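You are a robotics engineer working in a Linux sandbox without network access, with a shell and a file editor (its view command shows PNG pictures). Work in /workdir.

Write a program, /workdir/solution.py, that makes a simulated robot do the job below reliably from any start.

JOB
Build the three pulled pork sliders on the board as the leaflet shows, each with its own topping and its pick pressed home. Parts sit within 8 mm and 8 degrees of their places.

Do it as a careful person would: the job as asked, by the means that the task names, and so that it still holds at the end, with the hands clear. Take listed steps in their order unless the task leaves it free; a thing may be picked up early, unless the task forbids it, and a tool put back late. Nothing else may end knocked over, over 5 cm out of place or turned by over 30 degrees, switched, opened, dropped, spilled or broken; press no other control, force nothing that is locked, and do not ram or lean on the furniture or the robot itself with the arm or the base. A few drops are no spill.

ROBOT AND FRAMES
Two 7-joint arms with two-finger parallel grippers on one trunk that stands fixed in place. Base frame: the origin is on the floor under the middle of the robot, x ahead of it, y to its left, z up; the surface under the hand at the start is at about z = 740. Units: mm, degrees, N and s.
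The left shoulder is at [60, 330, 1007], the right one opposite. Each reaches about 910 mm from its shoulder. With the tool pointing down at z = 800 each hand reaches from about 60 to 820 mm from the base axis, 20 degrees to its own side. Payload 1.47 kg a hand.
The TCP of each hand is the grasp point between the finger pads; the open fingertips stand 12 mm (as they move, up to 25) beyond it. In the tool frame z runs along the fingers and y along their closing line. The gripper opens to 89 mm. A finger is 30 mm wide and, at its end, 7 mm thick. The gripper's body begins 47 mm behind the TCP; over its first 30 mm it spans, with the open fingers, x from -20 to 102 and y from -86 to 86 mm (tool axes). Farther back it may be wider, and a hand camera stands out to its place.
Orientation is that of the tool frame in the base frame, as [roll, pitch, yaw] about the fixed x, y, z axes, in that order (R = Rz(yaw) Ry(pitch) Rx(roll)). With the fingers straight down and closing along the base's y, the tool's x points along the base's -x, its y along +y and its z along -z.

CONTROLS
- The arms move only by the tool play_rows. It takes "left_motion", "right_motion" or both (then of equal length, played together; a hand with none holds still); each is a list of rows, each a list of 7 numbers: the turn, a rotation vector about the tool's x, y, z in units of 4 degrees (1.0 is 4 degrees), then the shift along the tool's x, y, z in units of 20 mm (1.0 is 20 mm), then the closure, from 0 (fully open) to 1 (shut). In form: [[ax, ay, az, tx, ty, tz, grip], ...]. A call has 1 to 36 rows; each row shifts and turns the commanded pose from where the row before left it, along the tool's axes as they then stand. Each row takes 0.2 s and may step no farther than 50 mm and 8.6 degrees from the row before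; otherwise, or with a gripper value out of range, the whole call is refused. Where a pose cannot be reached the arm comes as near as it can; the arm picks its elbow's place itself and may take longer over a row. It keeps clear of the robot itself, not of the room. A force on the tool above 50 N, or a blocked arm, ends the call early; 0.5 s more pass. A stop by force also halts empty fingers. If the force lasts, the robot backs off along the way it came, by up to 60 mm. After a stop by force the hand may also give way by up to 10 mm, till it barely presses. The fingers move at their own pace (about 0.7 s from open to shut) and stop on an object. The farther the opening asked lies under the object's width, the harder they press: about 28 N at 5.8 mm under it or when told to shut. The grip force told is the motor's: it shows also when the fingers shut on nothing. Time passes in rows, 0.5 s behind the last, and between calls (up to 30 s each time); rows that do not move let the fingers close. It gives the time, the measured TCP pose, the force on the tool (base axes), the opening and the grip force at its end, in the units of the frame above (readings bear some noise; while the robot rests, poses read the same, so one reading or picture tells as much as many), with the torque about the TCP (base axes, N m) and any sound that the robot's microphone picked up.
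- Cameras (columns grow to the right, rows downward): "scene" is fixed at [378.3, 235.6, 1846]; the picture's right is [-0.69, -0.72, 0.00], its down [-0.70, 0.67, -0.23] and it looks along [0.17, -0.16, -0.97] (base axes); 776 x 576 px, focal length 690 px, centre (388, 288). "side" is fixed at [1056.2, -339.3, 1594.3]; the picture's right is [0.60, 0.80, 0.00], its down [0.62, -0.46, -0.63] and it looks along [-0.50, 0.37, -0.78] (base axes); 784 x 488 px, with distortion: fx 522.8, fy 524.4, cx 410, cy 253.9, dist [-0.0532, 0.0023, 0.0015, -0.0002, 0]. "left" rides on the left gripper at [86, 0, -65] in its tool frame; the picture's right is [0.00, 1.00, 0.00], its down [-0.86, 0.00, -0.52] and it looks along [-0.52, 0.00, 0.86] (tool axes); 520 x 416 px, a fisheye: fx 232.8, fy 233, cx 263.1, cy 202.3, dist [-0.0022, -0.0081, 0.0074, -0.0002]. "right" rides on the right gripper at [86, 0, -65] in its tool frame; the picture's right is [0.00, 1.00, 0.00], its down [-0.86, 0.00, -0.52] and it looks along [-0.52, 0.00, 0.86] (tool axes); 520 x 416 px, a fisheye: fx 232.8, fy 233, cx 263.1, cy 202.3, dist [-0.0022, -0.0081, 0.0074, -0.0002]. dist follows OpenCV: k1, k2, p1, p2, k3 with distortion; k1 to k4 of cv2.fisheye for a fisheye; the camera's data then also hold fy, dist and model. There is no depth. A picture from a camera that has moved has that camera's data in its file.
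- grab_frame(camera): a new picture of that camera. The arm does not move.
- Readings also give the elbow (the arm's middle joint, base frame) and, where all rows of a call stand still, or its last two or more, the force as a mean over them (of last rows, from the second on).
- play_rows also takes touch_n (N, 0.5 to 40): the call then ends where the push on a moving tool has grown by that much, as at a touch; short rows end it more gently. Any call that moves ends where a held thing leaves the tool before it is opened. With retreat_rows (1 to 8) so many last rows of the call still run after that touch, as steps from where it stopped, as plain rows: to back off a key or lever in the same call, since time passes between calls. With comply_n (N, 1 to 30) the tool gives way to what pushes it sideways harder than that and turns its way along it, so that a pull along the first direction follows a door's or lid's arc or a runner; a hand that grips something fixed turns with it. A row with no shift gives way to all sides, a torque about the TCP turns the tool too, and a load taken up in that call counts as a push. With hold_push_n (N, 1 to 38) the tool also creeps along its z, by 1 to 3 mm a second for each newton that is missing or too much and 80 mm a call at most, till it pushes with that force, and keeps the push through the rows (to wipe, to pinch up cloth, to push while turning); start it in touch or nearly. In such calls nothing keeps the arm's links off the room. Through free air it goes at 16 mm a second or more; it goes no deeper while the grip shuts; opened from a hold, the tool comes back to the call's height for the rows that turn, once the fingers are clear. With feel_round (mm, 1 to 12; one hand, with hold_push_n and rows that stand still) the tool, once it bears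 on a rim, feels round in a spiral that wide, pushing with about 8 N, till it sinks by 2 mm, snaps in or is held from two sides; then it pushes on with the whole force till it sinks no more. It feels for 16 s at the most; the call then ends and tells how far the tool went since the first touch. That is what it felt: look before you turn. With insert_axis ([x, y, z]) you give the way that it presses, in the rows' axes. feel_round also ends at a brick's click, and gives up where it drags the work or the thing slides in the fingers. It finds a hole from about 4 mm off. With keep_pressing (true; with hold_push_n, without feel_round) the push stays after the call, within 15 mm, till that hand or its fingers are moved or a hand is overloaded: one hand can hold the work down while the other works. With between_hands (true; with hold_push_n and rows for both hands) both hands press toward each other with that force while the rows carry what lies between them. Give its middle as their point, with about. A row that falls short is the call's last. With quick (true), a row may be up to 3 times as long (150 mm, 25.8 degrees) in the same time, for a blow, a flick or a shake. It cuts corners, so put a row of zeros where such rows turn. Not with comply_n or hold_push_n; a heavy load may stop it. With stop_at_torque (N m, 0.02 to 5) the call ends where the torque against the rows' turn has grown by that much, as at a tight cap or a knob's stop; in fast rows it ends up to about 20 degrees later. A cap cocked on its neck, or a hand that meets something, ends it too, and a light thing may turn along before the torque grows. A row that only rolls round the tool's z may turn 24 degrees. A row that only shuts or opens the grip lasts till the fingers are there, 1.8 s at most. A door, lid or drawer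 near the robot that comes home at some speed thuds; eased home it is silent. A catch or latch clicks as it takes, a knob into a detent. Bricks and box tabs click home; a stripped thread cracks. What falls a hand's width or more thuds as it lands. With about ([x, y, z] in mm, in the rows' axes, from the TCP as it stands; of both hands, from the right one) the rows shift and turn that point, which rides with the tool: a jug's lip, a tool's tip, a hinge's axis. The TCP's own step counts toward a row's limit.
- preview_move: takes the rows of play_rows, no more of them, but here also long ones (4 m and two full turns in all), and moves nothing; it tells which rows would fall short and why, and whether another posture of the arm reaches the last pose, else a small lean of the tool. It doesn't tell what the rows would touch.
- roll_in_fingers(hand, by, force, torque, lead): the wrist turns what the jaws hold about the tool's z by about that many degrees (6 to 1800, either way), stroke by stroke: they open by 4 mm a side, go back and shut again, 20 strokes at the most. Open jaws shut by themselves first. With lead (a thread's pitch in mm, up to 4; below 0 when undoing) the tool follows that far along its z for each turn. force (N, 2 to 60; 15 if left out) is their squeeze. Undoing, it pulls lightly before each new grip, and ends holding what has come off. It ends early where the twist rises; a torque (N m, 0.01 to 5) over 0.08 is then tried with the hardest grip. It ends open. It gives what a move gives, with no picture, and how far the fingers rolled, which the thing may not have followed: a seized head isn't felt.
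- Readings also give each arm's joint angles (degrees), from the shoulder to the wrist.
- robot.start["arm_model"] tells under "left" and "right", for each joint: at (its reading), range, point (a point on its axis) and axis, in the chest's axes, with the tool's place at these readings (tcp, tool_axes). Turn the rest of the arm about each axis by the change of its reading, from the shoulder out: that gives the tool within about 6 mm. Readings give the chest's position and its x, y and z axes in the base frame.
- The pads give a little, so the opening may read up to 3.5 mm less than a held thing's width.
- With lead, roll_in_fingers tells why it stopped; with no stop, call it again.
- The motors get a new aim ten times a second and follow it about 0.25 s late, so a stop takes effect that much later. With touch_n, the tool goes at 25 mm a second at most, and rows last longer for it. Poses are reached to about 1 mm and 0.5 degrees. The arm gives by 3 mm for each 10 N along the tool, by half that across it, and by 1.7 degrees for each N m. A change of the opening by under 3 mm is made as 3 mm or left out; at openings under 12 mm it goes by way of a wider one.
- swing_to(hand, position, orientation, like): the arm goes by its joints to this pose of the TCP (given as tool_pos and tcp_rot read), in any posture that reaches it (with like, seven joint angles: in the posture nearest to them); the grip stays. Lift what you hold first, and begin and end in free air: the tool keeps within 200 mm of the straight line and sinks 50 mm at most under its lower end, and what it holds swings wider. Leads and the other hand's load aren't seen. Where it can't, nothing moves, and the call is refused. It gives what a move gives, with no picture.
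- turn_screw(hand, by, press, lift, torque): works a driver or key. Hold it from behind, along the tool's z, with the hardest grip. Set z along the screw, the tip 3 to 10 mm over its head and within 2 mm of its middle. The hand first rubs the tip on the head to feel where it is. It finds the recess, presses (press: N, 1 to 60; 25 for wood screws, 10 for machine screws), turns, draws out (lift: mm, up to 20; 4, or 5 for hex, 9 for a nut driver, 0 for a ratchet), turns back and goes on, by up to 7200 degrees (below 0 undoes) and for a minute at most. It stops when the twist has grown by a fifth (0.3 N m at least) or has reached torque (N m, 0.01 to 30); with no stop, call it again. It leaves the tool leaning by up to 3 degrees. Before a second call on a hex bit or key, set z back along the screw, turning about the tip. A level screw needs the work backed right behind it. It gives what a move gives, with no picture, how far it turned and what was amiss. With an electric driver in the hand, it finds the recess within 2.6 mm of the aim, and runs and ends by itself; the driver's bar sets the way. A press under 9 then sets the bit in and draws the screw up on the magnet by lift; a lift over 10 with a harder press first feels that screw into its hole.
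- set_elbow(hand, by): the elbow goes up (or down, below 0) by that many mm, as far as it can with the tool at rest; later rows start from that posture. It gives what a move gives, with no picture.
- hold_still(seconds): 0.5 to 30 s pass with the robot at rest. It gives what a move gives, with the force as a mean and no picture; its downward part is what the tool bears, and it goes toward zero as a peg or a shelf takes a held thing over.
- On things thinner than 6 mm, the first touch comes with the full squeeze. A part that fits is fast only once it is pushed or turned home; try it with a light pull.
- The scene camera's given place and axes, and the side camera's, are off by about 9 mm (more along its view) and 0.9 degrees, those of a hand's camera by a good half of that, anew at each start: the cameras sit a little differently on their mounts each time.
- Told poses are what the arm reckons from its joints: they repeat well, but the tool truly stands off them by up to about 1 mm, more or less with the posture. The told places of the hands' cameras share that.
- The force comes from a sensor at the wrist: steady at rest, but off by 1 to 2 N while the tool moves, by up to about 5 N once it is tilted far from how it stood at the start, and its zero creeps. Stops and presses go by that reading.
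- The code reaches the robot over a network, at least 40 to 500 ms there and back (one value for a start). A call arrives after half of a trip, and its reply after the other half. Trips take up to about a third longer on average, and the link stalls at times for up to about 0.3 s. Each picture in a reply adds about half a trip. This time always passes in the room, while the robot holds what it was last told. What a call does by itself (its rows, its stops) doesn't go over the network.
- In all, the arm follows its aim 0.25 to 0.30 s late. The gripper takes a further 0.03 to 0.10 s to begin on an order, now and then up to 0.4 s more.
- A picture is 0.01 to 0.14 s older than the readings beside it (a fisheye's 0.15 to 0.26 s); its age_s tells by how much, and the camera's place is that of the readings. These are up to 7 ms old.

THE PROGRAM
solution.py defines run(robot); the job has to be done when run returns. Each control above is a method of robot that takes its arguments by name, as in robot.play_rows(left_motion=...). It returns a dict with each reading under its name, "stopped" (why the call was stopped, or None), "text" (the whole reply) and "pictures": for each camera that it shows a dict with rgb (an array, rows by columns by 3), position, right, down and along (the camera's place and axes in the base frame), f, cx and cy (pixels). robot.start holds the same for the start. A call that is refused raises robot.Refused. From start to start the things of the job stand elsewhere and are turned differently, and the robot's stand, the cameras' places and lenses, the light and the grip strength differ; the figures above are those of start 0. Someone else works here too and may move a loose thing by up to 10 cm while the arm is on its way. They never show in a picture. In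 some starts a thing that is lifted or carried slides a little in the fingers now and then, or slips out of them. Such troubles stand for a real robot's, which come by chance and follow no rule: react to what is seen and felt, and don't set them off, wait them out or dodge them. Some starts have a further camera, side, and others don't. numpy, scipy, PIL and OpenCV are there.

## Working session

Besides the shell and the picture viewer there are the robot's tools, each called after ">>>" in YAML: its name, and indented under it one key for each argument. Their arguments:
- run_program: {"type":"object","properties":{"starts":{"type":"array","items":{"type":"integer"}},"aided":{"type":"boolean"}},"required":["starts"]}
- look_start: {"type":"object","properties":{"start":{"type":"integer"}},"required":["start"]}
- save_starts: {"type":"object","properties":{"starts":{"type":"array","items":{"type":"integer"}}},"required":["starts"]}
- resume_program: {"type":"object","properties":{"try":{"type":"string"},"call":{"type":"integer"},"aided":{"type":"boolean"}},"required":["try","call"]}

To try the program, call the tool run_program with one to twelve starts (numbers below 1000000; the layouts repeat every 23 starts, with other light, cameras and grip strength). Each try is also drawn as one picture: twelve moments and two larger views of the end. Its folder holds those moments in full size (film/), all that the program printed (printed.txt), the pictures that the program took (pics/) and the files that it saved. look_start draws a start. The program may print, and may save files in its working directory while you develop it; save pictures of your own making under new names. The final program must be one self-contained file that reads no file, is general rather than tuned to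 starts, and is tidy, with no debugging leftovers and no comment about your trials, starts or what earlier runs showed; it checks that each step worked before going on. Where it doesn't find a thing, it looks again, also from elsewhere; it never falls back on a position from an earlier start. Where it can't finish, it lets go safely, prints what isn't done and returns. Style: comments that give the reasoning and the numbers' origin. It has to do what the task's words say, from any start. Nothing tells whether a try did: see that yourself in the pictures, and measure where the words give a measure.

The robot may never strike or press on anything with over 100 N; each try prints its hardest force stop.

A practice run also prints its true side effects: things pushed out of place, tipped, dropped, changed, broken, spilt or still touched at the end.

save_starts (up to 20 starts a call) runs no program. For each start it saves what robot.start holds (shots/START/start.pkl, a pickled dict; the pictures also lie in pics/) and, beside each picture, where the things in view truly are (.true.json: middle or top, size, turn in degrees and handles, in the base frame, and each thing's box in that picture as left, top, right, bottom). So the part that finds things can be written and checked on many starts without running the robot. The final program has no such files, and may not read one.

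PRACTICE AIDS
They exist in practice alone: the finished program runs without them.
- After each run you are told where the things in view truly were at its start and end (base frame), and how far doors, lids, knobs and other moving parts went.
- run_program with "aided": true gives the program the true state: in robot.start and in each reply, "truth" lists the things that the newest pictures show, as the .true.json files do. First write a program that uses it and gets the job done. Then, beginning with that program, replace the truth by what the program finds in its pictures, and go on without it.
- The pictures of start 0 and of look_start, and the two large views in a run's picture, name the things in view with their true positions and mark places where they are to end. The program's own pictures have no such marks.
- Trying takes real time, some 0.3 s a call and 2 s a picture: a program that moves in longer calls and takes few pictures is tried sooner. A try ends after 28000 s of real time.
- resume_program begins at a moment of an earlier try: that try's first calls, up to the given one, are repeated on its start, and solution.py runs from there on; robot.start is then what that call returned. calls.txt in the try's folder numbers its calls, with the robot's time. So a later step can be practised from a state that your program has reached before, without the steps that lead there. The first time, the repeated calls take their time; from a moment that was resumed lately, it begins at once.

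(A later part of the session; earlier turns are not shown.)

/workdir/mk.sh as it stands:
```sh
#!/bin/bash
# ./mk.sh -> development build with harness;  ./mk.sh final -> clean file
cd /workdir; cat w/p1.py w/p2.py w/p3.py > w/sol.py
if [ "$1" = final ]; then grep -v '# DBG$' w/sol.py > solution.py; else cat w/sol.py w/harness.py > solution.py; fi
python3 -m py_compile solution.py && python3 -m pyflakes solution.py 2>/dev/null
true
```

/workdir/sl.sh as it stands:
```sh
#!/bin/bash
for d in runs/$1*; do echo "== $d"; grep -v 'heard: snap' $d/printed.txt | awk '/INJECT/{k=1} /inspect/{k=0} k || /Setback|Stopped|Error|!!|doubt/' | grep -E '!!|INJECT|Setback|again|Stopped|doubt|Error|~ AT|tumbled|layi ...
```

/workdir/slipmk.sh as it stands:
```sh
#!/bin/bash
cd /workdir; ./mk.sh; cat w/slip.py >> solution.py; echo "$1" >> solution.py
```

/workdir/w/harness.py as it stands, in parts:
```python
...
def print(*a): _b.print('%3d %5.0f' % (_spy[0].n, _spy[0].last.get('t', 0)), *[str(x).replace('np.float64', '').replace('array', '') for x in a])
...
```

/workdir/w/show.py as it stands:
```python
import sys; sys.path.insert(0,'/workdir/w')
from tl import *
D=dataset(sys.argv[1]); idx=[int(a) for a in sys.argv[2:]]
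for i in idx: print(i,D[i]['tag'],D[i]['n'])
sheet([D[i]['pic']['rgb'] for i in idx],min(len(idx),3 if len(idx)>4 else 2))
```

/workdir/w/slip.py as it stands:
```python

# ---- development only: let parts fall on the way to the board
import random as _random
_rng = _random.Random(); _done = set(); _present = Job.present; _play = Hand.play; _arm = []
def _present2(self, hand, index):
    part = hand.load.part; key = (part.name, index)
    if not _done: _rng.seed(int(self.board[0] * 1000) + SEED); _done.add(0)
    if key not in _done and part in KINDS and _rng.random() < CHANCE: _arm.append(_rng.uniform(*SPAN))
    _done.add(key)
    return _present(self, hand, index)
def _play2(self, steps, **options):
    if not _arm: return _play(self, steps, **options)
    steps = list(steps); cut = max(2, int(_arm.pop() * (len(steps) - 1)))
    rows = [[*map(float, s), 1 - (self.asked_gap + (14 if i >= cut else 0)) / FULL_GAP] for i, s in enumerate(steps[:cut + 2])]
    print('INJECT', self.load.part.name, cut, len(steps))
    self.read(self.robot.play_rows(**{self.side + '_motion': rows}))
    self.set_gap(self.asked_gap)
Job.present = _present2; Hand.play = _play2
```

```bash
cd /workdir && sed -n 14,40p runs/046_start251/printed.txt | cut -c1-200; echo; grep -n -B3 -A6 short runs/046_start234/printed.txt | cut -c1-200 | head -40
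```

```text
 60   110    >> stopped in row 2 (left hand): the held thing left the tool; the commanded p (51.1, 1.4, [529.2, 431.1, 772.8])
 61   112    >> stopped in row 2 (left hand): the held thing left the tool; the commanded p (52.8, 11.8, [529.1, 431.1, 773.1])
 61   112   settling 52.8 11.8
 62   113   grip 49.2 3.0 [-0.2  0.2  1.3]
 64   117    ~ held bun bottom [445.0, 145.0, 778.0] tilt 0 pic 19
 64   117   below None
 64   117   held (([2.5, 0.7, 0. ]), (-2.3), (0.67)) 49.2 3.2
 71   126    ~ AT bun bottom [500.0, 117.0, 766.0] tilt 0 pic 20
 71   126   inspect 1 bun bottom [ 1.4 -2.1] swell -0.9 support 1.00
 76   134    ~ AT bun bottom [571.0, 479.0, 752.0] tilt 0 pic 22
 82   142   found bun bottom [571.3 479.3 741.5] on 744.0 miss 0.0 swell -0.9 support 1.00
 84   147   grip 51.1 2.7 [-0.5 -0.2  2.2]
 86   153    ~ held bun bottom [364.0, 182.0, 778.0] tilt 1 pic 25
 86   153   below None
 86   153   held (([-0. ,  0.2,  0. ]), (-2.5), (0.81)) 51.1 2.3
 87   154    >> left hand out of reach, approached as far as the arm can: row 1 (row 1: joi
 87   154   short [-53.5  28.5   0. ] 60.679488054990514 [  38.3   -3.9  -11.3  152.   173.7   -1.9 -173.2]
 87   154 Setback: the bun bottom did not get to its place.
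106   186   tumbled [571.9 479.3 758.2] lean 23 towards 136 score 0.70
115   199   found bun bottom [573.  478.6 740.8] on 744.0 miss 0.5 swell 0.5 support 1.00
117   204   grip 51.1 2.9 [-0.6  0.2  1.5]
119   209    ~ held bun bottom [361.0, 181.0, 778.0] tilt 1 pic 34
119   209   below None
119   209   held (([-0.9,  0.7,  0. ]), (-1.9), (0.88)) 51.1 2.6
126   219    ~ AT bun bottom [418.0, 153.0, 766.0] tilt 0 pic 35
126   219   inspect 0 bun bottom [ 0.9 -0.7] swell -0.9 support 1.00
132   232   found pulled pork [714.6 -70.4 743.6] on 744.0 miss 0.2 swell -0.0 support 0.94

1:  6    20   short [-3.2  0.9 -3. ] 4.4591150238606385 [  9.3  10.9  27.6 118.7 -11.3  22.2   8. ]
2- 18    35   calibrated 716 [0.09, 0.28] [3.43, -3.36, 3.29, -0.11, -0.21, 0.28, 615.35, 72.61, -168.56]
3- 33    63   calibrated 698 [0.12, 0.37] [-3.12, 1.41, 0.03, -0.07, -0.25, 0.54, 615.1, 72.38, -168.37]
4- 40    74   found bun bottom [545.9 259.2 739.9] on 744.0 miss 0.2 swell 0.4 support 1.00
5- 42    79   grip 51.2 3.4 [-0.4  0.1  2.3]
6- 44    82    ~ held bun bottom [642.0, 112.0, 779.0] tilt 3 pic 15
7- 44    82   below None
--
64-183   304   below (([-1.3, -0.7]), (0.3), (0.77))
65-183   304   held (([ 1.6, -0.1,  0. ]), (-0.9), (0.65)) 41.3 3.5
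66-189   314    >> right hand out of reach, approached as far as the arm can: row 1 (row 1: th
67:189   314   short [ -1.8  -0.2 -38.1] 38.14302033137913 [  25.4   68.9   71.6   27.8  107.3  -71.7 -163.3]
68-190   315    >> right hand out of reach, approached as far as the arm can: row 1 (row 1: th
69:190   315   short [ -0.2  -0.9 -33.7] 33.71260891713963 [  24.3   69.3   76.6   29.3  102.4  -73.  -162.1]
70-191   316    >> right hand out of reach, approached as far as the arm can: row 1 (row 1: th
71:191   316   short [ -1.9  -1.3 -29. ] 29.091235793620044 [  22.8   70.5   84.5   31.7   94.9  -75.3 -160.5]
72-195   323    ~ AT pickle slice [616.0, 73.0, 797.0] tilt 0 pic 52
73-195   323   inspect 1 pickle [0.5 0.2] swell 0.7 support 1.00
74-200   329   found onion [ 503.  -160.5  744.2] on 744.0 miss 0.3 swell -0.4 support 1.00
75-202   334   grip 47.7 4.3 [ 0.1  0.1 -0.1]
76-204   336    ~ held onion slice [481.0, 16.0, 810.0] tilt 1 pic 55
77-204   336   below (([1.2, 1.5]), (0.2), (0.85))
--
106-275   456   poke [703.   88.5 829. ] 0 0 [ 1.  -0.5  8.1] [-0.7  0.1 -0.8]
107-285   470    >> heard: snap
108-285   470   pressed snap [0.  0.7 8.8] -0.8 [-0.  -0.1 22.3]
109:287   474   short [-1.4 -0.6 -9.3] 9.42390577202463 [ 36.8  28.7 -17.6 101.7  18.4  22.1 -12.4]
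110-290   476    ~ AT yellow pick [704.0, 89.0, 838.0] tilt 0 pic 72
111-290   476   inspect 0 yellow pick [ 2.4 -1.1] swell 0.5 support 1.00
112-296   489   found green pick [802.2 -41.  747.2] on 747.0 miss 0.2 swell 0.3 support 1.00
113-298   494   grip 14.1 28.2 [ 0.3 -0.1 -0.8]
114-301   500    ~ held green pick [587.0, 51.0, 871.0] tilt 1 pic 75
115-301   500   below (([-1.5, -0.4]), (-0.3), (0.92))
116-304   507   poke [615.3  71.2 829. ] 0 0 [ 0.4 -0.1  7.3] [ 0.4 -0.4 -0.5]
117-315   522    >> heard: snap
118-315   522   pressed snap [ 0.4 -0.4 10.1] -0.5 [-0.2 -0.1 23.8]
119:317   526   short [ 0.  -1.3 -9.7] 9.786725703727535 [ 36.   27.3  -0.3 102.5   1.1  21.   -1.1]
120-320   529    ~ AT green pick [616.0, 72.0, 837.0] tilt 0 pic 76
121-320   529   inspect 1 green pick [ 0.7 -0.5] swell 0.1 support 1.00
122:321   534   short [ 0.7  0.7 -3.3] 3.431221006536494 [ -2.9 -16.3 -22.5 143.2 -14.   22.2  10.2]
```

```bash
cd /workdir && ./slipmk.sh "SEED=3; KINDS=PARTS[:6]; CHANCE=0.3; SPAN=(0.15,1.0)" && tail -2 solution.py
```

```text
Job.present = _present2; Hand.play = _play2
SEED=3; KINDS=PARTS[:6]; CHANCE=0.3; SPAN=(0.15,1.0)
```

>>> run_program:
  starts: [216,225,249,209]
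  aided: true

```text
start 216: the program ran to its end; ended at 1059 s after 564 calls; force stops 0; side effects: none; picture: runs/047_start216/film.png
truly, at the start (base frame, mm): slider board middle [656.0, 12.0, 749.0], turned -93.0 degrees; bun bottom middle [589.0, 447.0, 752.0], turned -106.0 degrees; pulled pork portion middle [757.0, -260.0, 753.0], turned -101.0 degrees; coleslaw portion middle [542.0, -308.0, 749.0], turned -87.0 degrees; bun top middle [680.0, 422.0, 757.0], turned -106.0 degrees; bun bottom middle [566.0, 365.0, 752.0], turned -106.0 degrees; pulled pork portion middle [741.0, -343.0, 753.0], turned -101.0 degrees; pickle slice middle [546.0, -385.0, 749.0], turned -87.0 degrees; bun top middle [657.0, 340.0, 757.0], turned -106.0 degrees; bun bottom middle [544.0, 283.0, 752.0], turned -106.0 degrees; pulled pork portion middle [725.0, -427.0, 753.0], turned -101.0 degrees; onion slice middle [537.0, -230.0, 749.0], turned -87.0 degrees; bun top middle [634.0, 258.0, 757.0], turned -106.0 degrees; yellow pick middle [798.0, -113.0, 777.0], turned -76.0 degrees; green pick middle [808.0, -157.0, 777.0], turned -76.0 degrees; purple pick middle [787.0, -70.0, 777.0], turned -76.0 degrees
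truly, at the end (base frame, mm): slider board middle [656.0, 12.0, 749.0], turned -93.0 degrees; bun bottom middle [650.0, -77.0, 766.0], turned -76.0 degrees; pulled pork portion middle [662.0, 99.0, 783.0], turned -67.0 degrees; coleslaw portion middle [663.0, 100.0, 797.0], turned -120.0 degrees; bun top middle [652.0, -77.0, 815.0], turned -150.0 degrees; bun bottom middle [655.0, 11.0, 766.0], turned -126.0 degrees; pulled pork portion middle [656.0, 11.0, 783.0], turned -71.0 degrees; pickle slice middle [658.0, 12.0, 796.0], turned -50.0 degrees; bun top middle [657.0, 11.0, 815.0], turned -134.0 degrees; bun bottom middle [661.0, 100.0, 766.0], turned -121.0 degrees; pulled pork portion middle [651.0, -76.0, 783.0], turned -145.0 degrees; onion slice middle [652.0, -77.0, 797.0], turned -75.0 degrees; bun top middle [661.0, 101.0, 815.0], turned -172.0 degrees; yellow pick middle [661.0, 101.0, 838.0], turned -58.0 degrees; green pick middle [657.0, 11.0, 837.0], turned -59.0 degrees; purple pick middle [652.0, -77.0, 838.0], turned -73.0 degrees
                                                                                                                                                                                                                                                                                                                                                                                                                                                                                                                                                                                                                                                                                                                                                                                                                                                                                                                                                                                                                                                                                                                                                                                                                                                                                                                                                                              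                                                                                                                                                                                                                                                                                                                                                                                                                                                                                                                                                                                                                                                                                                                                                                                                                                                                                                                                                                                                                                                                                                                                                                                                                    .

start 225: the program ran to its end; ended at 1228 s after 645 calls; force stops 0; side effects: ws topping1 broken; picture: runs/047_start225/film.png
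truly, at the start (base frame, mm): slider board middle [555.0, 63.0, 749.0], turned -148.0 degrees; bun bottom middle [623.0, 463.0, 752.0], turned -75.0 degrees; pulled pork portion middle [741.0, -175.0, 753.0], turned -89.0 degrees; coleslaw portion middle [586.0, -252.0, 749.0], turned -95.0 degrees; bun top middle [714.0, 487.0, 757.0], turned -75.0 degrees; bun bottom middle [645.0, 381.0, 752.0], turned -75.0 degrees; pulled pork portion middle [743.0, -259.0, 753.0], turned -89.0 degrees; pickle slice middle [579.0, -330.0, 749.0], turned -95.0 degrees; bun top middle [736.0, 405.0, 757.0], turned -75.0 degrees; bun bottom middle [667.0, 299.0, 752.0], turned -75.0 degrees; pulled pork portion middle [745.0, -344.0, 753.0], turned -89.0 degrees; onion slice middle [592.0, -174.0, 749.0], turned -95.0 degrees; bun top middle [758.0, 323.0, 757.0], turned -75.0 degrees; yellow pick middle [756.0, 18.0, 777.0], turned -84.0 degrees; green pick middle [761.0, -27.0, 777.0], turned -84.0 degrees; purple pick middle [751.0, 63.0, 777.0], turned -84.0 degrees
truly, at the end (base frame, mm): slider board middle [555.0, 63.0, 749.0], turned -148.0 degrees; bun bottom middle [479.0, 17.0, 766.0], turned -125.0 degrees; pulled pork portion middle [631.0, 108.0, 783.0], turned -82.0 degrees; coleslaw portion middle [631.0, 109.0, 797.0], turned -65.0 degrees; bun top middle [479.0, 16.0, 815.0], turned -121.0 degrees; bun bottom middle [555.0, 64.0, 766.0], turned -97.0 degrees; pulled pork portion middle [554.0, 63.0, 783.0], turned -56.0 degrees; pickle slice middle [556.0, 64.0, 796.0], turned -69.0 degrees; bun top middle [555.0, 65.0, 815.0], turned -96.0 degrees; bun bottom middle [629.0, 110.0, 766.0], turned -79.0 degrees; pulled pork portion middle [480.0, 17.0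, 783.0], turned -40.0 degrees; onion slice middle [480.0, 16.0, 797.0], turned -72.0 degrees; bun top middle [632.0, 109.0, 815.0], turned -79.0 degrees; yellow pick middle [632.0, 109.0, 838.0], turned -81.0 degrees; green pick middle [555.0, 65.0, 837.0], turned -68.0 degrees; purple pick middle [479.0, 16.0, 838.0], turned -99.0 degrees
                                                                                                                                                                                                                                                                                                                                                                                                                                                                                                                                                                                                                                                                                                                                                                                                                                                                                                                                                                                                                                                                                                                                                                                                                                                                                                                                                                                                                                                                                                                                                                                                                                                                                                                                                                                                                                                                                                                                                                                                                                                                                                                                         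                                                                                                                                                                                                                                                                                                                                                                                                                                                         .

start 249: the program ran to its end; ended at 841 s after 501 calls; force stops 0; side effects: none; picture: runs/047_start249/film.png
truly, at the start (base frame, mm): slider board middle [585.0, 60.0, 749.0], turned 125.0 degrees; bun bottom middle [650.0, 473.0, 752.0], turned -82.0 degrees; pulled pork portion middle [735.0, -184.0, 753.0], turned -92.0 degrees; coleslaw portion middle [576.0, -262.0, 749.0], turned -97.0 degrees; bun top middle [743.0, 487.0, 757.0], turned -82.0 degrees; bun bottom middle [662.0, 389.0, 752.0], turned -82.0 degrees; pulled pork portion middle [733.0, -269.0, 753.0], turned -92.0 degrees; pickle slice middle [566.0, -339.0, 749.0], turned -97.0 degrees; bun top middle [755.0, 403.0, 757.0], turned -82.0 degrees; bun bottom middle [675.0, 305.0, 752.0], turned -82.0 degrees; pulled pork portion middle [730.0, -354.0, 753.0], turned -92.0 degrees; onion slice middle [586.0, -185.0, 749.0], turned -97.0 degrees; bun top middle [768.0, 319.0, 757.0], turned -82.0 degrees; yellow pick middle [771.0, 19.0, 777.0], turned -93.0 degrees; green pick middle [769.0, -26.0, 777.0], turned -93.0 degrees; purple pick middle [774.0, 64.0, 777.0], turned -93.0 degrees
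truly, at the end (base frame, mm): slider board middle [585.0, 60.0, 749.0], turned 125.0 degrees; bun bottom middle [532.0, 132.0, 766.0], turned -172.0 degrees; pulled pork portion middle [636.0, -12.0, 783.0], turned -65.0 degrees; coleslaw portion middle [535.0, 130.0, 797.0], turned -76.0 degrees; bun top middle [534.0, 133.0, 815.0], turned -118.0 degrees; bun bottom middle [585.0, 61.0, 766.0], turned -114.0 degrees; pulled pork portion middle [585.0, 59.0, 783.0], turned -61.0 degrees; pickle slice middle [583.0, 59.0, 796.0], turned -60.0 degrees; bun top middle [586.0, 58.0, 814.0], turned -114.0 degrees; bun bottom middle [637.0, -12.0, 766.0], turned -94.0 degrees; pulled pork portion middle [534.0, 131.0, 783.0], turned -45.0 degrees; onion slice middle [636.0, -13.0, 797.0], turned -48.0 degrees; bun top middle [639.0, -10.0, 815.0], turned -109.0 degrees; yellow pick middle [534.0, 133.0, 838.0], turned -92.0 degrees; green pick middle [586.0, 58.0, 837.0], turned -80.0 degrees; purple pick middle [639.0, -10.0, 838.0], turned -104.0 degrees
                                                                                                                                                                                                                                                                                                                                                                                                                                                                                                                                                                                                                                                                                                                                                                                                                                                                                                                                                                                                                                                                                                                                                                                                                                                                                                                                                                              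                                                                                                                                                                                                                                                                                                                                                                                                                                                                                                                                                                                                                                                                                                                                                                                                                                                                                                                                                                                                                                                                                                                                                                                                                    .

start 209: the program ran to its end; ended at 786 s after 476 calls; force stops 0; side effects: none; picture: runs/047_start209/film.png
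truly, at the start (base frame, mm): slider board middle [661.0, 105.0, 749.0], turned -84.0 degrees; bun bottom middle [587.0, 508.0, 752.0], turned -89.0 degrees; pulled pork portion middle [713.0, -123.0, 753.0], turned -97.0 degrees; coleslaw portion middle [540.0, -238.0, 749.0], turned -96.0 degrees; bun top middle [681.0, 510.0, 757.0], turned -89.0 degrees; bun bottom middle [589.0, 423.0, 752.0], turned -89.0 degrees; pulled pork portion middle [704.0, -208.0, 753.0], turned -97.0 degrees; pickle slice middle [532.0, -316.0, 749.0], turned -96.0 degrees; bun top middle [683.0, 426.0, 757.0], turned -89.0 degrees; bun bottom middle [592.0, 338.0, 752.0], turned -89.0 degrees; pulled pork portion middle [694.0, -292.0, 753.0], turned -97.0 degrees; onion slice middle [549.0, -161.0, 749.0], turned -96.0 degrees; bun top middle [686.0, 341.0, 757.0], turned -89.0 degrees; yellow pick middle [770.0, 100.0, 777.0], turned -90.0 degrees; green pick middle [770.0, 55.0, 777.0], turned -90.0 degrees; purple pick middle [770.0, 145.0, 777.0], turned -90.0 degrees
truly, at the end (base frame, mm): slider board middle [662.0, 105.0, 749.0], turned -84.0 degrees; bun bottom middle [651.0, 192.0, 766.0], turned -65.0 degrees; pulled pork portion middle [671.0, 16.0, 783.0], turned -84.0 degrees; coleslaw portion middle [651.0, 193.0, 797.0], turned -60.0 degrees; bun top middle [654.0, 192.0, 815.0], turned -116.0 degrees; bun bottom middle [660.0, 104.0, 766.0], turned -133.0 degrees; pulled pork portion middle [661.0, 105.0, 783.0], turned -68.0 degrees; pickle slice middle [663.0, 104.0, 796.0], turned -62.0 degrees; bun top middle [663.0, 103.0, 814.0], turned -119.0 degrees; bun bottom middle [670.0, 17.0, 766.0], turned -79.0 degrees; pulled pork portion middle [653.0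, 191.0, 783.0], turned -59.0 degrees; onion slice middle [671.0, 18.0, 797.0], turned -113.0 degrees; bun top middle [674.0, 15.0, 815.0], turned -116.0 degrees; yellow pick middle [654.0, 192.0, 838.0], turned -71.0 degrees; green pick middle [663.0, 103.0, 837.0], turned -104.0 degrees; purple pick middle [674.0, 15.0, 838.0], turned -103.0 degrees
                                                                                                                                                                                                                                                                                                                                                                                                                                                                                                                                                                                                                                                                                                                                                                                                                                                                                                                                                                                                                                                                                                                                                                                                                                                                                                                                                                                                                                                                                                                                                                                                                                                                                                                                                                                                                                                                                                                                                                                                                                                                                                                              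                                                                                                                                                                                                                                                                                                                                                                                                                                                                    .
```

```bash
cd /workdir && ./sl.sh 047 14 | cut -c1-110; grep -n -E "pickle|settling|grip |laying|stopped" runs/047_start225/printed.txt | awk '/pickle/{k=6} k>0{print; k--}' | cut -c1-190 | head -50
```

```text
== runs/047_start209
49  INJECT bun bottom 11 16
51  Setback: the bun bottom did not get to its place.
61  ~ AT bun bottom [587, 430, 752] tilt 0 pic 17
61  ~ AT bun bottom [597, 374, 752] tilt 0 pic 17
69  tumbled [596.4 372.8 757.6] lean 20 towards -75 score 0.70
89  ~ AT bun bottom [670, 17, 766] tilt 0 pic 26
98  INJECT bun bottom 4 15
106  ~ AT bun bottom [611, 357, 752] tilt 0 pic 29
114  tumbled [610.3 356.9 755.7] lean 15 towards -74 score 0.69
134  ~ AT bun bottom [660, 104, 766] tilt 0 pic 38
141  INJECT bun bottom 9 15
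149  ~ AT bun bottom [608, 325, 752] tilt 0 pic 41
157  tumbled [607. 324.9 754.5] lean 2 towards 62 score 0.70
177  ~ AT bun bottom [651, 192, 766] tilt 0 pic 50
== runs/047_start216
81  INJECT bun bottom 12 24
89  ~ AT bun bottom [646, 195, 757] tilt 25 pic 26
97  tumbled [645.3 194.5 760.6] lean 28 towards -104 score 0.77
106  laying flat left turn -76 skew 15 lean -27
116  ~ AT bun bottom [453, 1, 748] tilt 0 pic 33
116  ~ AT bun top [631, 259, 757] tilt 0 pic 33
124  tumbled [451.8 0.7 750.9] lean 13 towards -109 score 0.75
144  ~ AT bun bottom [650, -77, 766] tilt 0 pic 42
152  INJECT pulled pork 5 17
160  ~ AT pulled pork portion [731, -159, 749] tilt 0 pic 45
168  tumbled [ 731.8 -159.2 747.9] lean 3 towards 48 score 0.69
188  ~ AT pulled pork portion [661, 99, 783] tilt 0 pic 54
211  INJECT pulled pork 13 18
219  ~ AT pulled pork portion [645, -160, 758] tilt 20 pic 61
== runs/047_start225
57  INJECT bun bottom 13 17
65  ~ AT bun bottom [540, 135, 760] tilt 33 pic 19
73  tumbled [536.7 138.7 763.3] lean 51 towards 122 score 0.70
80  laying flat left turn -36 skew 0 lean 51
94  ~ AT bun bottom [374, -70, 748] tilt 0 pic 26
102  tumbled [372.7 -71. 751.8] lean 12 towards 114 score 0.73
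124  ~ AT bun bottom [556, 63, 766] tilt 0 pic 35
149  INJECT pulled pork 12 15
158  ~ AT pulled pork portion [632, 22, 760] tilt 26 pic 42
166  tumbled [631. 22.7 758.5] lean 31 towards -58 score 0.62
173  laying flat left turn -30 skew 0 lean -31
182  ~ AT pulled pork portion [374, -72, 749] tilt 0 pic 49
190  tumbled [373.1 -72.4 748.6] lean 6 towards 87 score 0.67
210  ~ AT pulled pork portion [630, 109, 783] tilt 0 pic 58
== runs/047_start249
81  INJECT bun bottom 11 18
89  ~ AT bun bottom [568, 239, 748] tilt 0 pic 26
97  tumbled [569.8 238.3 752.7] lean 11 towards -15 score 0.76
119  ~ AT bun bottom [532, 132, 766] tilt 0 pic 35
127  INJECT pulled pork 7 11
135  ~ AT pulled pork portion [642, -99, 760] tilt 26 pic 38
143  tumbled [641.4 -98.9 759. ] lean 28 towards -64 score 0.63
151  laying flat left turn -28 skew 0 lean -28
160  ~ AT pulled pork portion [428, -23, 749] tilt 0 pic 45
168  tumbled [427.7 -22.6 747.4] lean 1 towards -85 score 0.67
188  ~ AT pulled pork portion [636, -12, 783] tilt 0 pic 54
227  INJECT onion 3 8
235  ~ AT onion slice [590, -132, 754] tilt 23 pic 65
243  tumbled [ 590.1 -131.5 756.3] lean 27 towards 81 score 0.69
104:339   664   found pickle [ 578.3 -330.9  746.9] on 744.0 miss 1.1 swell 1.0 support 1.00
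105:341   669   grip 41.3 2.4 [0.  0.6 2.8]
106:342   672    >> stopped in row 11 (right hand): the held thing left the tool; the commanded (39.8, 0.0, [565.6, -128.7, 794.8])
107:343   674 Setback: the pickle slipped out of the fingers.
108:348   680    ~ AT pickle slice [578.0, -174.0, 759.0] tilt 0 pic 96
110:364   712    >> stopped in row 2 (left hand): the held thing left the tool; the commanded p (41.3, 1.0, [576.2, -173.1, 784.3])
111:365   714   settling 41.0 1.1
112:366   715   grip 41.0 1.4 [-0.4  0.5 -1. ]
113:366   715   laying flat left turn -18 skew 0 lean -14
114:370   725    >> stopped in row 14 (left hand): the force on the tool changed by as much as  (40.2, 1.6, [368.9, -66.3, 770.1])
115:375   737    ~ AT pickle slice [375.0, -73.0, 745.0] tilt 0 pic 103
117:392   763   found pickle [374.9 -74.  742.4] on 740.0 miss 0.6 swell 1.0 support 1.00
118:394   768   grip 40.6 2.8 [-0.1  0.5  1.1]
119:396   770    ~ held pickle slice [508.0, 25.0, 808.0] tilt 0 pic 111
122:403   781    ~ AT pickle slice [556.0, 64.0, 797.0] tilt 0 pic 112
123:403   781   inspect 1 pickle [0.5 1.2] swell -0.4 support 1.00
125:410   794   grip 47.2 4.2 [-0.1  0.2  0.1]
132:427   826    >> stopped in row 2 (left hand): the held thing left the tool; the commanded p (52.6, 1.7, [756.1, 323.2, 771.6])
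133:428   827   grip 50.7 2.8 [ 0.1  0.2 -0.5]
140:444   856   grip 50.3 4.0 [ 0.1  0.2 -0.4]
141:445   857    >> stopped in row 1 (left hand): the held thing left the tool; the commanded p (58.1, 1.8, [734.1, 405.0, 788.8])
```

```bash
cd /workdir && sed -n 102,124p runs/047_start225/printed.txt | cut -c1-200; sed -n 342,372p runs/047_start225/calls.txt | cut -c1-170; python3 w/show.py 047_start225 96 100 102 103 108 110
```

```text
334   655    ~ AT coleslaw portion [631.0, 109.0, 797.0] tilt 0 pic 93
334   655   inspect 0 coleslaw [0.5 0.1] swell 0.4 support 0.98
339   664   found pickle [ 578.3 -330.9  746.9] on 744.0 miss 1.1 swell 1.0 support 1.00
341   669   grip 41.3 2.4 [0.  0.6 2.8]
342   672    >> stopped in row 11 (right hand): the held thing left the tool; the commanded (39.8, 0.0, [565.6, -128.7, 794.8])
343   674 Setback: the pickle slipped out of the fingers.
348   680    ~ AT pickle slice [578.0, -174.0, 759.0] tilt 0 pic 96
356   690   tumbled [ 577.5 -174.7  760. ] lean 14 towards -62 score 0.79
364   712    >> stopped in row 2 (left hand): the held thing left the tool; the commanded p (41.3, 1.0, [576.2, -173.1, 784.3])
365   714   settling 41.0 1.1
366   715   grip 41.0 1.4 [-0.4  0.5 -1. ]
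366   715   laying flat left turn -18 skew 0 lean -14
370   725    >> stopped in row 14 (left hand): the force on the tool changed by as much as  (40.2, 1.6, [368.9, -66.3, 770.1])
375   737    ~ AT pickle slice [375.0, -73.0, 745.0] tilt 0 pic 103
383   747   tumbled [374.4 -72.9 744.1] lean 2 towards 112 score 0.60
392   763   found pickle [374.9 -74.  742.4] on 740.0 miss 0.6 swell 1.0 support 1.00
394   768   grip 40.6 2.8 [-0.1  0.5  1.1]
396   770    ~ held pickle slice [508.0, 25.0, 808.0] tilt 0 pic 111
396   770   below (([-1.3,  0.1]), (0.2), (0.73))
396   770   held (([1. , 0.6, 0. ]), (-1.6), (0.81)) 40.6 2.0
403   781    ~ AT pickle slice [556.0, 64.0, 797.0] tilt 0 pic 112
403   781   inspect 1 pickle [0.5 1.2] swell -0.4 support 1.00
408   788   found onion [ 591.9 -175.8  745.2] on 744.0 miss 0.5 swell -0.3 support 1.00
342 671.9 s play_rows
343 674.0 s play_rows
344 675.5 s play_rows
345 677.0 s play_rows
346 678.7 s play_rows
347 680.2 s play_rows
348 680.6 s grab_frame
349 683.4 s play_rows
350 683.8 s grab_frame
351 685.7 s play_rows
352 686.0 s grab_frame
353 688.2 s play_rows
354 688.5 s grab_frame
355 690.3 s play_rows
356 690.6 s grab_frame
357 697.4 s play_rows
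358 699.7 s play_rows
359 700.1 s grab_frame
360 705.1 s play_rows
361 706.8 s play_rows
362 707.1 s grab_frame
363 710.0 s play_rows
364 712.4 s play_rows
365 713.7 s play_rows
366 715.0 s play_rows
367 716.5 s play_rows
368 719.8 s play_rows
369 721.3 s play_rows
370 725.0 s play_rows
371 726.3 s play_rows
372 728.6 s play_rows
96 ['look', 'look_down', 'find_tumbled', 'recover'] 348
100 ['look', 'look_down', 'find_tumbled', 'recover'] 356
102 ['look', 'hover', 'lay_flat', 'recover'] 362
103 ['look', 'look_down', 'find_tumbled', 'recover'] 375
108 ['look', 'hover', 'recover', 'candidates'] 386
110 ['look', 'hover', 'sight', 'fetch'] 392
```

View /workdir/w/a.png

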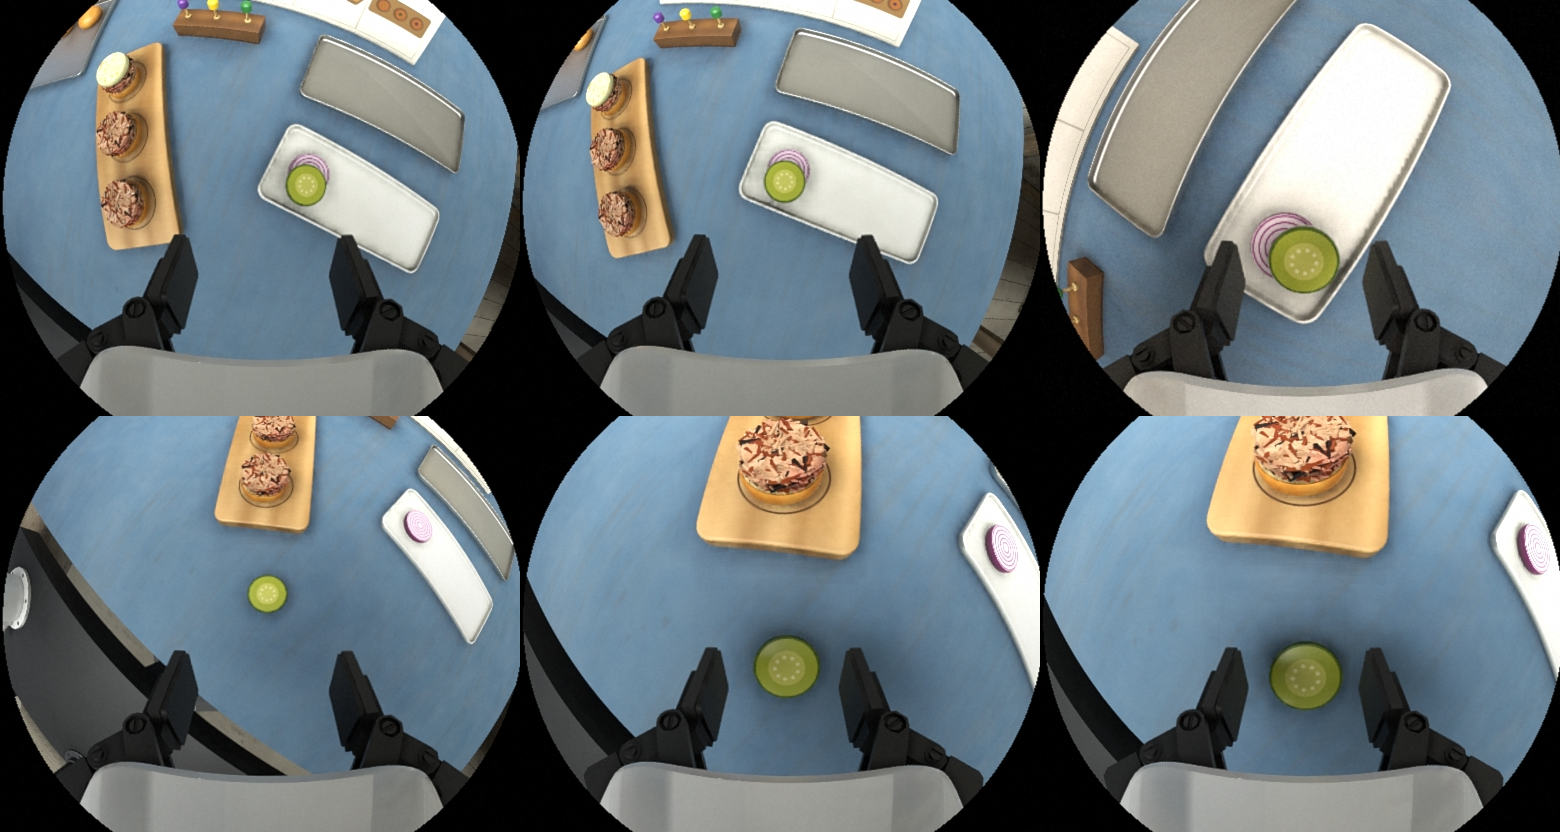

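```bash
cd /workdir && printf 'def run(robot):\n    print(robot.start["text"][:600])\n' > solution.py
```

```text
(no output)
```

>>> resume_program:
  try: "047_start225"
  call: 369

```text
start 225: the program ran to its end; ended at 721 s after 0 calls; force stops 0; side effects: ws topping1 broken; ws topping1 is still touched; picture: runs/048_start225/film.png
truly, at the start (base frame, mm): slider board middle [555.0, 63.0, 749.0], turned -148.0 degrees; bun bottom middle [623.0, 463.0, 752.0], turned -75.0 degrees; pulled pork portion middle [741.0, -175.0, 753.0], turned -89.0 degrees; coleslaw portion middle [586.0, -252.0, 749.0], turned -95.0 degrees; bun top middle [714.0, 487.0, 757.0], turned -75.0 degrees; bun bottom middle [645.0, 381.0, 752.0], turned -75.0 degrees; pulled pork portion middle [743.0, -259.0, 753.0], turned -89.0 degrees; pickle slice middle [579.0, -330.0, 749.0], turned -95.0 degrees; bun top middle [736.0, 405.0, 757.0], turned -75.0 degrees; bun bottom middle [667.0, 299.0, 752.0], turned -75.0 degrees; pulled pork portion middle [745.0, -344.0, 753.0], turned -89.0 degrees; onion slice middle [592.0, -174.0, 749.0], turned -95.0 degrees; bun top middle [758.0, 323.0, 757.0], turned -75.0 degrees; yellow pick middle [756.0, 18.0, 777.0], turned -84.0 degrees; green pick middle [761.0, -27.0, 777.0], turned -84.0 degrees; purple pick middle [751.0, 63.0, 777.0], turned -84.0 degrees
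truly, at the end (base frame, mm): slider board middle [555.0, 63.0, 749.0], turned -148.0 degrees; bun bottom middle [479.0, 17.0, 766.0], turned -125.0 degrees; pulled pork portion middle [630.0, 109.0, 783.0], turned -82.0 degrees; coleslaw portion middle [631.0, 109.0, 797.0], turned -65.0 degrees; bun top middle [714.0, 487.0, 757.0], turned -75.0 degrees; bun bottom middle [555.0, 64.0, 766.0], turned -97.0 degrees; pulled pork portion middle [554.0, 63.0, 783.0], turned -56.0 degrees; pickle slice middle [375.0, -73.0, 793.0], turned -68.0 degrees; bun top middle [736.0, 405.0, 757.0], turned -75.0 degrees; bun bottom middle [629.0, 110.0, 766.0], turned -79.0 degrees; pulled pork portion middle [480.0, 17.0, 783.0], turned -40.0 degrees; onion slice middle [593.0, -174.0, 749.0], turned -95.0 degrees; bun top middle [758.0, 323.0, 757.0], turned -75.0 degrees; yellow pick middle [756.0, 18.0, 777.0], turned -84.0 degrees; green pick middle [761.0, -27.0, 777.0], turned -84.0 degrees; purple pick middle [751.0, 63.0, 777.0], turned -84.0 degrees
t: 721.3
left_tool_pos: [369.4, -66.7, 817.8]
left_tcp_rot: [-179.7, -43.4, -52.1]
left_wrist_force: [-0.3, 0.3, -0.7]
left_moment: [-0.09, -0.06, 0.04]
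left_finger_gap: 41.0
left_finger_force: 0.5
left_joint angles: [28.7, 20.5, 27.9, 150.9, 16.5, -34.3, -18.1]
left_elbow: [176.0, 238.0, 1265.0]
right_tool_pos: [493.6, -532.7, 979.0]
right_tcp_rot: [179.8, -29.9, -24.8]
right_wrist_force: [0.3, 0.5, 0.4]
right_moment: [-0.06, 0.08, -0.05]
right_finger_gap: 73.7
right_finger_force: 0.0
right_joint angles: [30.9, -26.3, -55.0, 140.6, -43.3, 30.5, 31.2]
right_elbow: [-6.1, -420.0, 1283.0]
left j
```

>>> resume_program:
  try: "047_start225"
  call: 363

```text
start 225: the program ran to its end; ended at 710 s after 0 calls; force stops 0; side effects: none; picture: runs/049_start225/film.png
truly, at the start (base frame, mm): slider board middle [555.0, 63.0, 749.0], turned -148.0 degrees; bun bottom middle [623.0, 463.0, 752.0], turned -75.0 degrees; pulled pork portion middle [741.0, -175.0, 753.0], turned -89.0 degrees; coleslaw portion middle [586.0, -252.0, 749.0], turned -95.0 degrees; bun top middle [714.0, 487.0, 757.0], turned -75.0 degrees; bun bottom middle [645.0, 381.0, 752.0], turned -75.0 degrees; pulled pork portion middle [743.0, -259.0, 753.0], turned -89.0 degrees; pickle slice middle [579.0, -330.0, 749.0], turned -95.0 degrees; bun top middle [736.0, 405.0, 757.0], turned -75.0 degrees; bun bottom middle [667.0, 299.0, 752.0], turned -75.0 degrees; pulled pork portion middle [745.0, -344.0, 753.0], turned -89.0 degrees; onion slice middle [592.0, -174.0, 749.0], turned -95.0 degrees; bun top middle [758.0, 323.0, 757.0], turned -75.0 degrees; yellow pick middle [756.0, 18.0, 777.0], turned -84.0 degrees; green pick middle [761.0, -27.0, 777.0], turned -84.0 degrees; purple pick middle [751.0, 63.0, 777.0], turned -84.0 degrees
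truly, at the end (base frame, mm): slider board middle [555.0, 63.0, 749.0], turned -148.0 degrees; bun bottom middle [479.0, 17.0, 766.0], turned -125.0 degrees; pulled pork portion middle [630.0, 109.0, 783.0], turned -82.0 degrees; coleslaw portion middle [631.0, 109.0, 797.0], turned -65.0 degrees; bun top middle [714.0, 487.0, 757.0], turned -75.0 degrees; bun bottom middle [555.0, 64.0, 766.0], turned -97.0 degrees; pulled pork portion middle [554.0, 63.0, 783.0], turned -56.0 degrees; pickle slice middle [578.0, -174.0, 759.0], turned -78.0 degrees; bun top middle [736.0, 405.0, 757.0], turned -75.0 degrees; bun bottom middle [629.0, 110.0, 766.0], turned -79.0 degrees; pulled pork portion middle [480.0, 17.0, 783.0], turned -40.0 degrees; onion slice middle [592.0, -174.0, 749.0], turned -95.0 degrees; bun top middle [758.0, 323.0, 757.0], turned -75.0 degrees; yellow pick middle [756.0, 18.0, 777.0], turned -84.0 degrees; green pick middle [761.0, -27.0, 777.0], turned -84.0 degrees; purple pick middle [751.0, 63.0, 777.0], turned -84.0 degrees
t: 710.0
left_tool_pos: [576.1, -173.1, 784.1]
left_tcp_rot: [180.0, -30.1, -62.6]
left_wrist_force: [-0.3, 0.5, -0.7]
left_moment: [-0.1, -0.07, 0.03]
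left_finger_gap: 63.2
left_finger_force: 0.2
left_joint angles: [36.7, 47.6, 8.7, 90.3, 16.9, 14.8, -37.0]
left_elbow: [257.0, 174.0, 1166.0]
right_tool_pos: [493.7, -532.7, 979.1]
right_tcp_rot: [179.8, -29.9, -24.8]
right_wrist_force: [0.1, 0.3, -0.2]
right_moment: [-0.05, 0.0, -0.02]
right_finger_gap: 73.7
right_finger_force: 0.0
right_joint angles: [30.9, -26.4, -55.0, 140.6, -43.3, 30.5, 31.2]
right_elbow: [-6.1, -420.0, 1283.0]
left joint
```

>>> resume_program:
  try: "047_start225"
  call: 364

```text
start 225: the program ran to its end; ended at 713 s after 0 calls; force stops 0; side effects: ws topping1 broken; ws topping1 is still touched; picture: runs/050_start225/film.png
truly, at the start (base frame, mm): slider board middle [555.0, 63.0, 749.0], turned -148.0 degrees; bun bottom middle [623.0, 463.0, 752.0], turned -75.0 degrees; pulled pork portion middle [741.0, -175.0, 753.0], turned -89.0 degrees; coleslaw portion middle [586.0, -252.0, 749.0], turned -95.0 degrees; bun top middle [714.0, 487.0, 757.0], turned -75.0 degrees; bun bottom middle [645.0, 381.0, 752.0], turned -75.0 degrees; pulled pork portion middle [743.0, -259.0, 753.0], turned -89.0 degrees; pickle slice middle [579.0, -330.0, 749.0], turned -95.0 degrees; bun top middle [736.0, 405.0, 757.0], turned -75.0 degrees; bun bottom middle [667.0, 299.0, 752.0], turned -75.0 degrees; pulled pork portion middle [745.0, -344.0, 753.0], turned -89.0 degrees; onion slice middle [592.0, -174.0, 749.0], turned -95.0 degrees; bun top middle [758.0, 323.0, 757.0], turned -75.0 degrees; yellow pick middle [756.0, 18.0, 777.0], turned -84.0 degrees; green pick middle [761.0, -27.0, 777.0], turned -84.0 degrees; purple pick middle [751.0, 63.0, 777.0], turned -84.0 degrees
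truly, at the end (base frame, mm): slider board middle [555.0, 63.0, 749.0], turned -148.0 degrees; bun bottom middle [479.0, 17.0, 766.0], turned -125.0 degrees; pulled pork portion middle [630.0, 109.0, 783.0], turned -82.0 degrees; coleslaw portion middle [631.0, 109.0, 797.0], turned -65.0 degrees; bun top middle [714.0, 487.0, 757.0], turned -75.0 degrees; bun bottom middle [555.0, 64.0, 766.0], turned -97.0 degrees; pulled pork portion middle [554.0, 63.0, 783.0], turned -56.0 degrees; pickle slice middle [578.0, -175.0, 759.0], turned -78.0 degrees; bun top middle [736.0, 405.0, 757.0], turned -75.0 degrees; bun bottom middle [629.0, 110.0, 766.0], turned -79.0 degrees; pulled pork portion middle [480.0, 17.0, 783.0], turned -40.0 degrees; onion slice middle [593.0, -174.0, 749.0], turned -95.0 degrees; bun top middle [758.0, 323.0, 757.0], turned -75.0 degrees; yellow pick middle [756.0, 18.0, 777.0], turned -84.0 degrees; green pick middle [761.0, -27.0, 777.0], turned -84.0 degrees; purple pick middle [751.0, 63.0, 777.0], turned -84.0 degrees
t: 712.4
left_tool_pos: [576.1, -173.0, 784.2]
left_tcp_rot: [180.0, -30.1, -62.6]
left_wrist_force: [-0.4, 0.5, -1.0]
left_mean force: [-0.44, 0.47, -0.62]
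left_moment: [-0.11, -0.09, 0.04]
left_finger_gap: 41.3
left_finger_force: 1.2
left_joint angles: [36.7, 47.5, 8.6, 90.3, 16.9, 14.9, -37.0]
left_elbow: [256.8, 174.0, 1166.1]
right_tool_pos: [493.7, -532.5, 979.0]
right_tcp_rot: [179.8, -29.9, -24.8]
right_wrist_force: [0.0, 0.4, 0.3]
right_mean force: [0.18, 0.26, 0.02]
right_moment: [-0.05, 0.03, -0.03]
right_finger_gap: 73.7
right_finger_force: 0.1
right_joint angles: [30.9, -26.4, -55
```

```bash
cd /workdir && cat > solution.py <<'E'
def run(robot):
    for gap in (59, 55.5, 52, 48.5, 45, 40, 40):
        r = robot.play_rows(left_motion=[[0]*6+[1-gap/89]]*3)
        print(gap, r['left_finger_gap'], r['left_finger_force'], r['left_wrist_force'], r['left_moment'], r['left_tool_pos'], (r['stopped'] or '')[:50])
        if gap in (52, 40): robot.grab_frame(camera='left')
E
```

```text
(no output)
```

>>> resume_program:
  try: "047_start225"
  call: 363

```text
start 225: the program ran to its end; ended at 723 s after 10 calls; force stops 0; side effects: ws topping1 is still touched; picture: runs/051_start225/film.png
truly, at the start (base frame, mm): slider board middle [555.0, 63.0, 749.0], turned -148.0 degrees; bun bottom middle [623.0, 463.0, 752.0], turned -75.0 degrees; pulled pork portion middle [741.0, -175.0, 753.0], turned -89.0 degrees; coleslaw portion middle [586.0, -252.0, 749.0], turned -95.0 degrees; bun top middle [714.0, 487.0, 757.0], turned -75.0 degrees; bun bottom middle [645.0, 381.0, 752.0], turned -75.0 degrees; pulled pork portion middle [743.0, -259.0, 753.0], turned -89.0 degrees; pickle slice middle [579.0, -330.0, 749.0], turned -95.0 degrees; bun top middle [736.0, 405.0, 757.0], turned -75.0 degrees; bun bottom middle [667.0, 299.0, 752.0], turned -75.0 degrees; pulled pork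 portion middle [745.0, -344.0, 753.0], turned -89.0 degrees; onion slice middle [592.0, -174.0, 749.0], turned -95.0 degrees; bun top middle [758.0, 323.0, 757.0], turned -75.0 degrees; yellow pick middle [756.0, 18.0, 777.0], turned -84.0 degrees; green pick middle [761.0, -27.0, 777.0], turned -84.0 degrees; purple pick middle [751.0, 63.0, 777.0], turned -84.0 degrees
truly, at the end (base frame, mm): slider board middle [555.0, 63.0, 749.0], turned -148.0 degrees; bun bottom middle [479.0, 17.0, 766.0], turned -125.0 degrees; pulled pork portion middle [630.0, 109.0, 783.0], turned -82.0 degrees; coleslaw portion middle [631.0, 109.0, 797.0], turned -65.0 degrees; bun top middle [714.0, 487.0, 757.0], turned -75.0 degrees; bun bottom middle [555.0, 64.0, 766.0], turned -97.0 degrees; pulled pork portion middle [554.0, 63.0, 783.0], turned -56.0 degrees; pickle slice middle [578.0, -175.0, 759.0], turned -78.0 degrees; bun top middle [736.0, 405.0, 757.0], turned -75.0 degrees; bun bottom middle [629.0, 110.0, 766.0], turned -79.0 degrees; pulled pork portion middle [480.0, 17.0, 783.0], turned -40.0 degrees; onion slice middle [593.0, -174.0, 749.0], turned -95.0 degrees; bun top middle [758.0, 323.0, 757.0], turned -75.0 degrees; yellow pick middle [756.0, 18.0, 777.0], turned -84.0 degrees; green pick middle [761.0, -27.0, 777.0], turned -84.0 degrees; purple pick middle [751.0, 63.0, 777.0], turned -84.0 degrees
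59 59.3 0.0 [-0.3, 0.4, -0.8] [-0.09, -0.07, 0.03] [576.1, -173.0, 784.0] 
55.5 55.4 0.1 [-0.4, 0.4, -0.8] [-0.09, -0.09, 0.04] [576.1, -173.0, 784.0] 
52 51.9 0.1 [-0.5, 0.4, -0.8] [-0.09, -0.08, 0.04] [576.1, -173.0, 784.0] 
48.5 48.0 0.1 [-0.4, 0.4, -0.9] [-0.1, -0.09, 0.04] [576.1, -173.0, 784.0] 
45 45.6 0.1 [-0.3, 0.6, -0.7] [-0.11, -0.07, 0.03] [576.3, -173.1, 783.6] stopped in row 3 (left hand): the held thing left 
40 40.2 3.8 [-0.5, 0.3, -0.6] [-0.09, -0.07, 0.04] [576.4, -173.4, 784.1] 
40 40.2 3.7 [-0.4, 0.4, -0.6] [-0.09, -0.08, 0.03] [576.4, -173.3, 784.1]
```

```bash
cd /workdir && cat > w/g1.py <<'E'
import glob,re,collections,numpy as np
G=collections.defaultdict(list); A=collections.defaultdict(list)
for f in sorted(glob.glob('/workdir/runs/0[34]*/printed.txt')):
    part=None; al=[]
    for l in open(f):
        m=re.search(r'found (\D+?) \[',l)
        if m: part=m.group(1); al=[]
        m=re.search(r'left the tool.*\(([\d.]+), ([\d.]+),',l)
        if m and part: al.append((float(m.group(1)),float(m.group(2))))
        m=re.search(r' grip ([\d.]+) ([\d.]+)',l)
        if m and part: G[part].append((float(m.group(1)),float(m.group(2)))); A[part].append(al); part=None
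for p,g in G.items():
    g=np.array(g); print(p,len(g),'gap',np.percentile(g[:,0],[0,10,50,90,100]).round(1),'F',np.percentile(g[:,1],[0,10,50,90,100]).round(1),'alarms',sum(map(bool,A[p])),[a for a in A[p] if a][:7])
E
python3 w/g1.py; grep -l broken -r runs --include=*.txt | head; ls runs/051_start225
```

```text
coleslaw 43 gap [46.8 47.2 47.6 47.7 47.7] F [3.3 3.4 4.2 5.1 6.6] alarms 1 [[(47.3, 4.8)]]
pickle 43 gap [37.2 39.5 41.1 41.4 41.6] F [1.4 2.2 2.8 4.2 5.6] alarms 6 [[(39.2, 1.2)], [(42.1, 6.6)], [(40.2, 3.7)], [(43.7, 9.9)], [(45.6, 2.5)], [(41.8, 4.5)]]
onion 44 gap [47.2 47.4 47.6 48.  48.1] F [2.8 3.2 3.9 4.8 6.7] alarms 0 []
bun bottom 131 gap [46.4 48.7 51.2 51.6 52.8] F [1.9 2.5 2.9 4.2 7.1] alarms 6 [[(47.2, 6.9), (49.2, 9.7)], [(52.5, 4.6)], [(53.6, 6.3), (53.2, 5.3)], [(50.9, 3.8)], [(51.6, 8.1), (51.1, 1.4), (52.8, 11.8)], [(51.9, 9.3), (52.6, 6.1)]]
pulled pork 126 gap [51.5 52.  52.4 52.8 53.2] F [2.2 3.1 4.2 5.5 7. ] alarms 6 [[(52.1, 3.8)], [(52.0, 3.6)], [(52.3, 4.8)], [(52.5, 7.0), (52.5, 3.4)], [(52.0, 4.4)], [(53.0, 0.1)]]
bun top 124 gap [45.6 48.6 50.8 51.3 51.6] F [1.4 2.3 2.8 4.4 5.8] alarms 14 [[(47.2, 6.5), (48.4, 10.3)], [(49.6, 6.5), (48.4, 6.2), (48.0, 4.6)], [(51.4, 3.9)], [(51.5, 8.2), (51.2, 2.4)], [(49.1, 0.0)], [(51.9, 5.6)], [(54.1, 11.1)]]
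yellow pick 35 gap [13.5 13.6 14.  14.1 14.1] F [19.5 21.2 27.8 28.2 28.3] alarms 0 []
green pick 35 gap [13.6 13.6 14.  14.1 14.1] F [19.8 21.2 27.9 28.2 28.2] alarms 0 []
purple pick 35 gap [13.4 13.6 13.9 14.1 14.1] F [19.6 21.2 27.8 28.2 28.5] alarms 0 []
calls.txt
film
film.png
pics
printed.txt
solution.py
```

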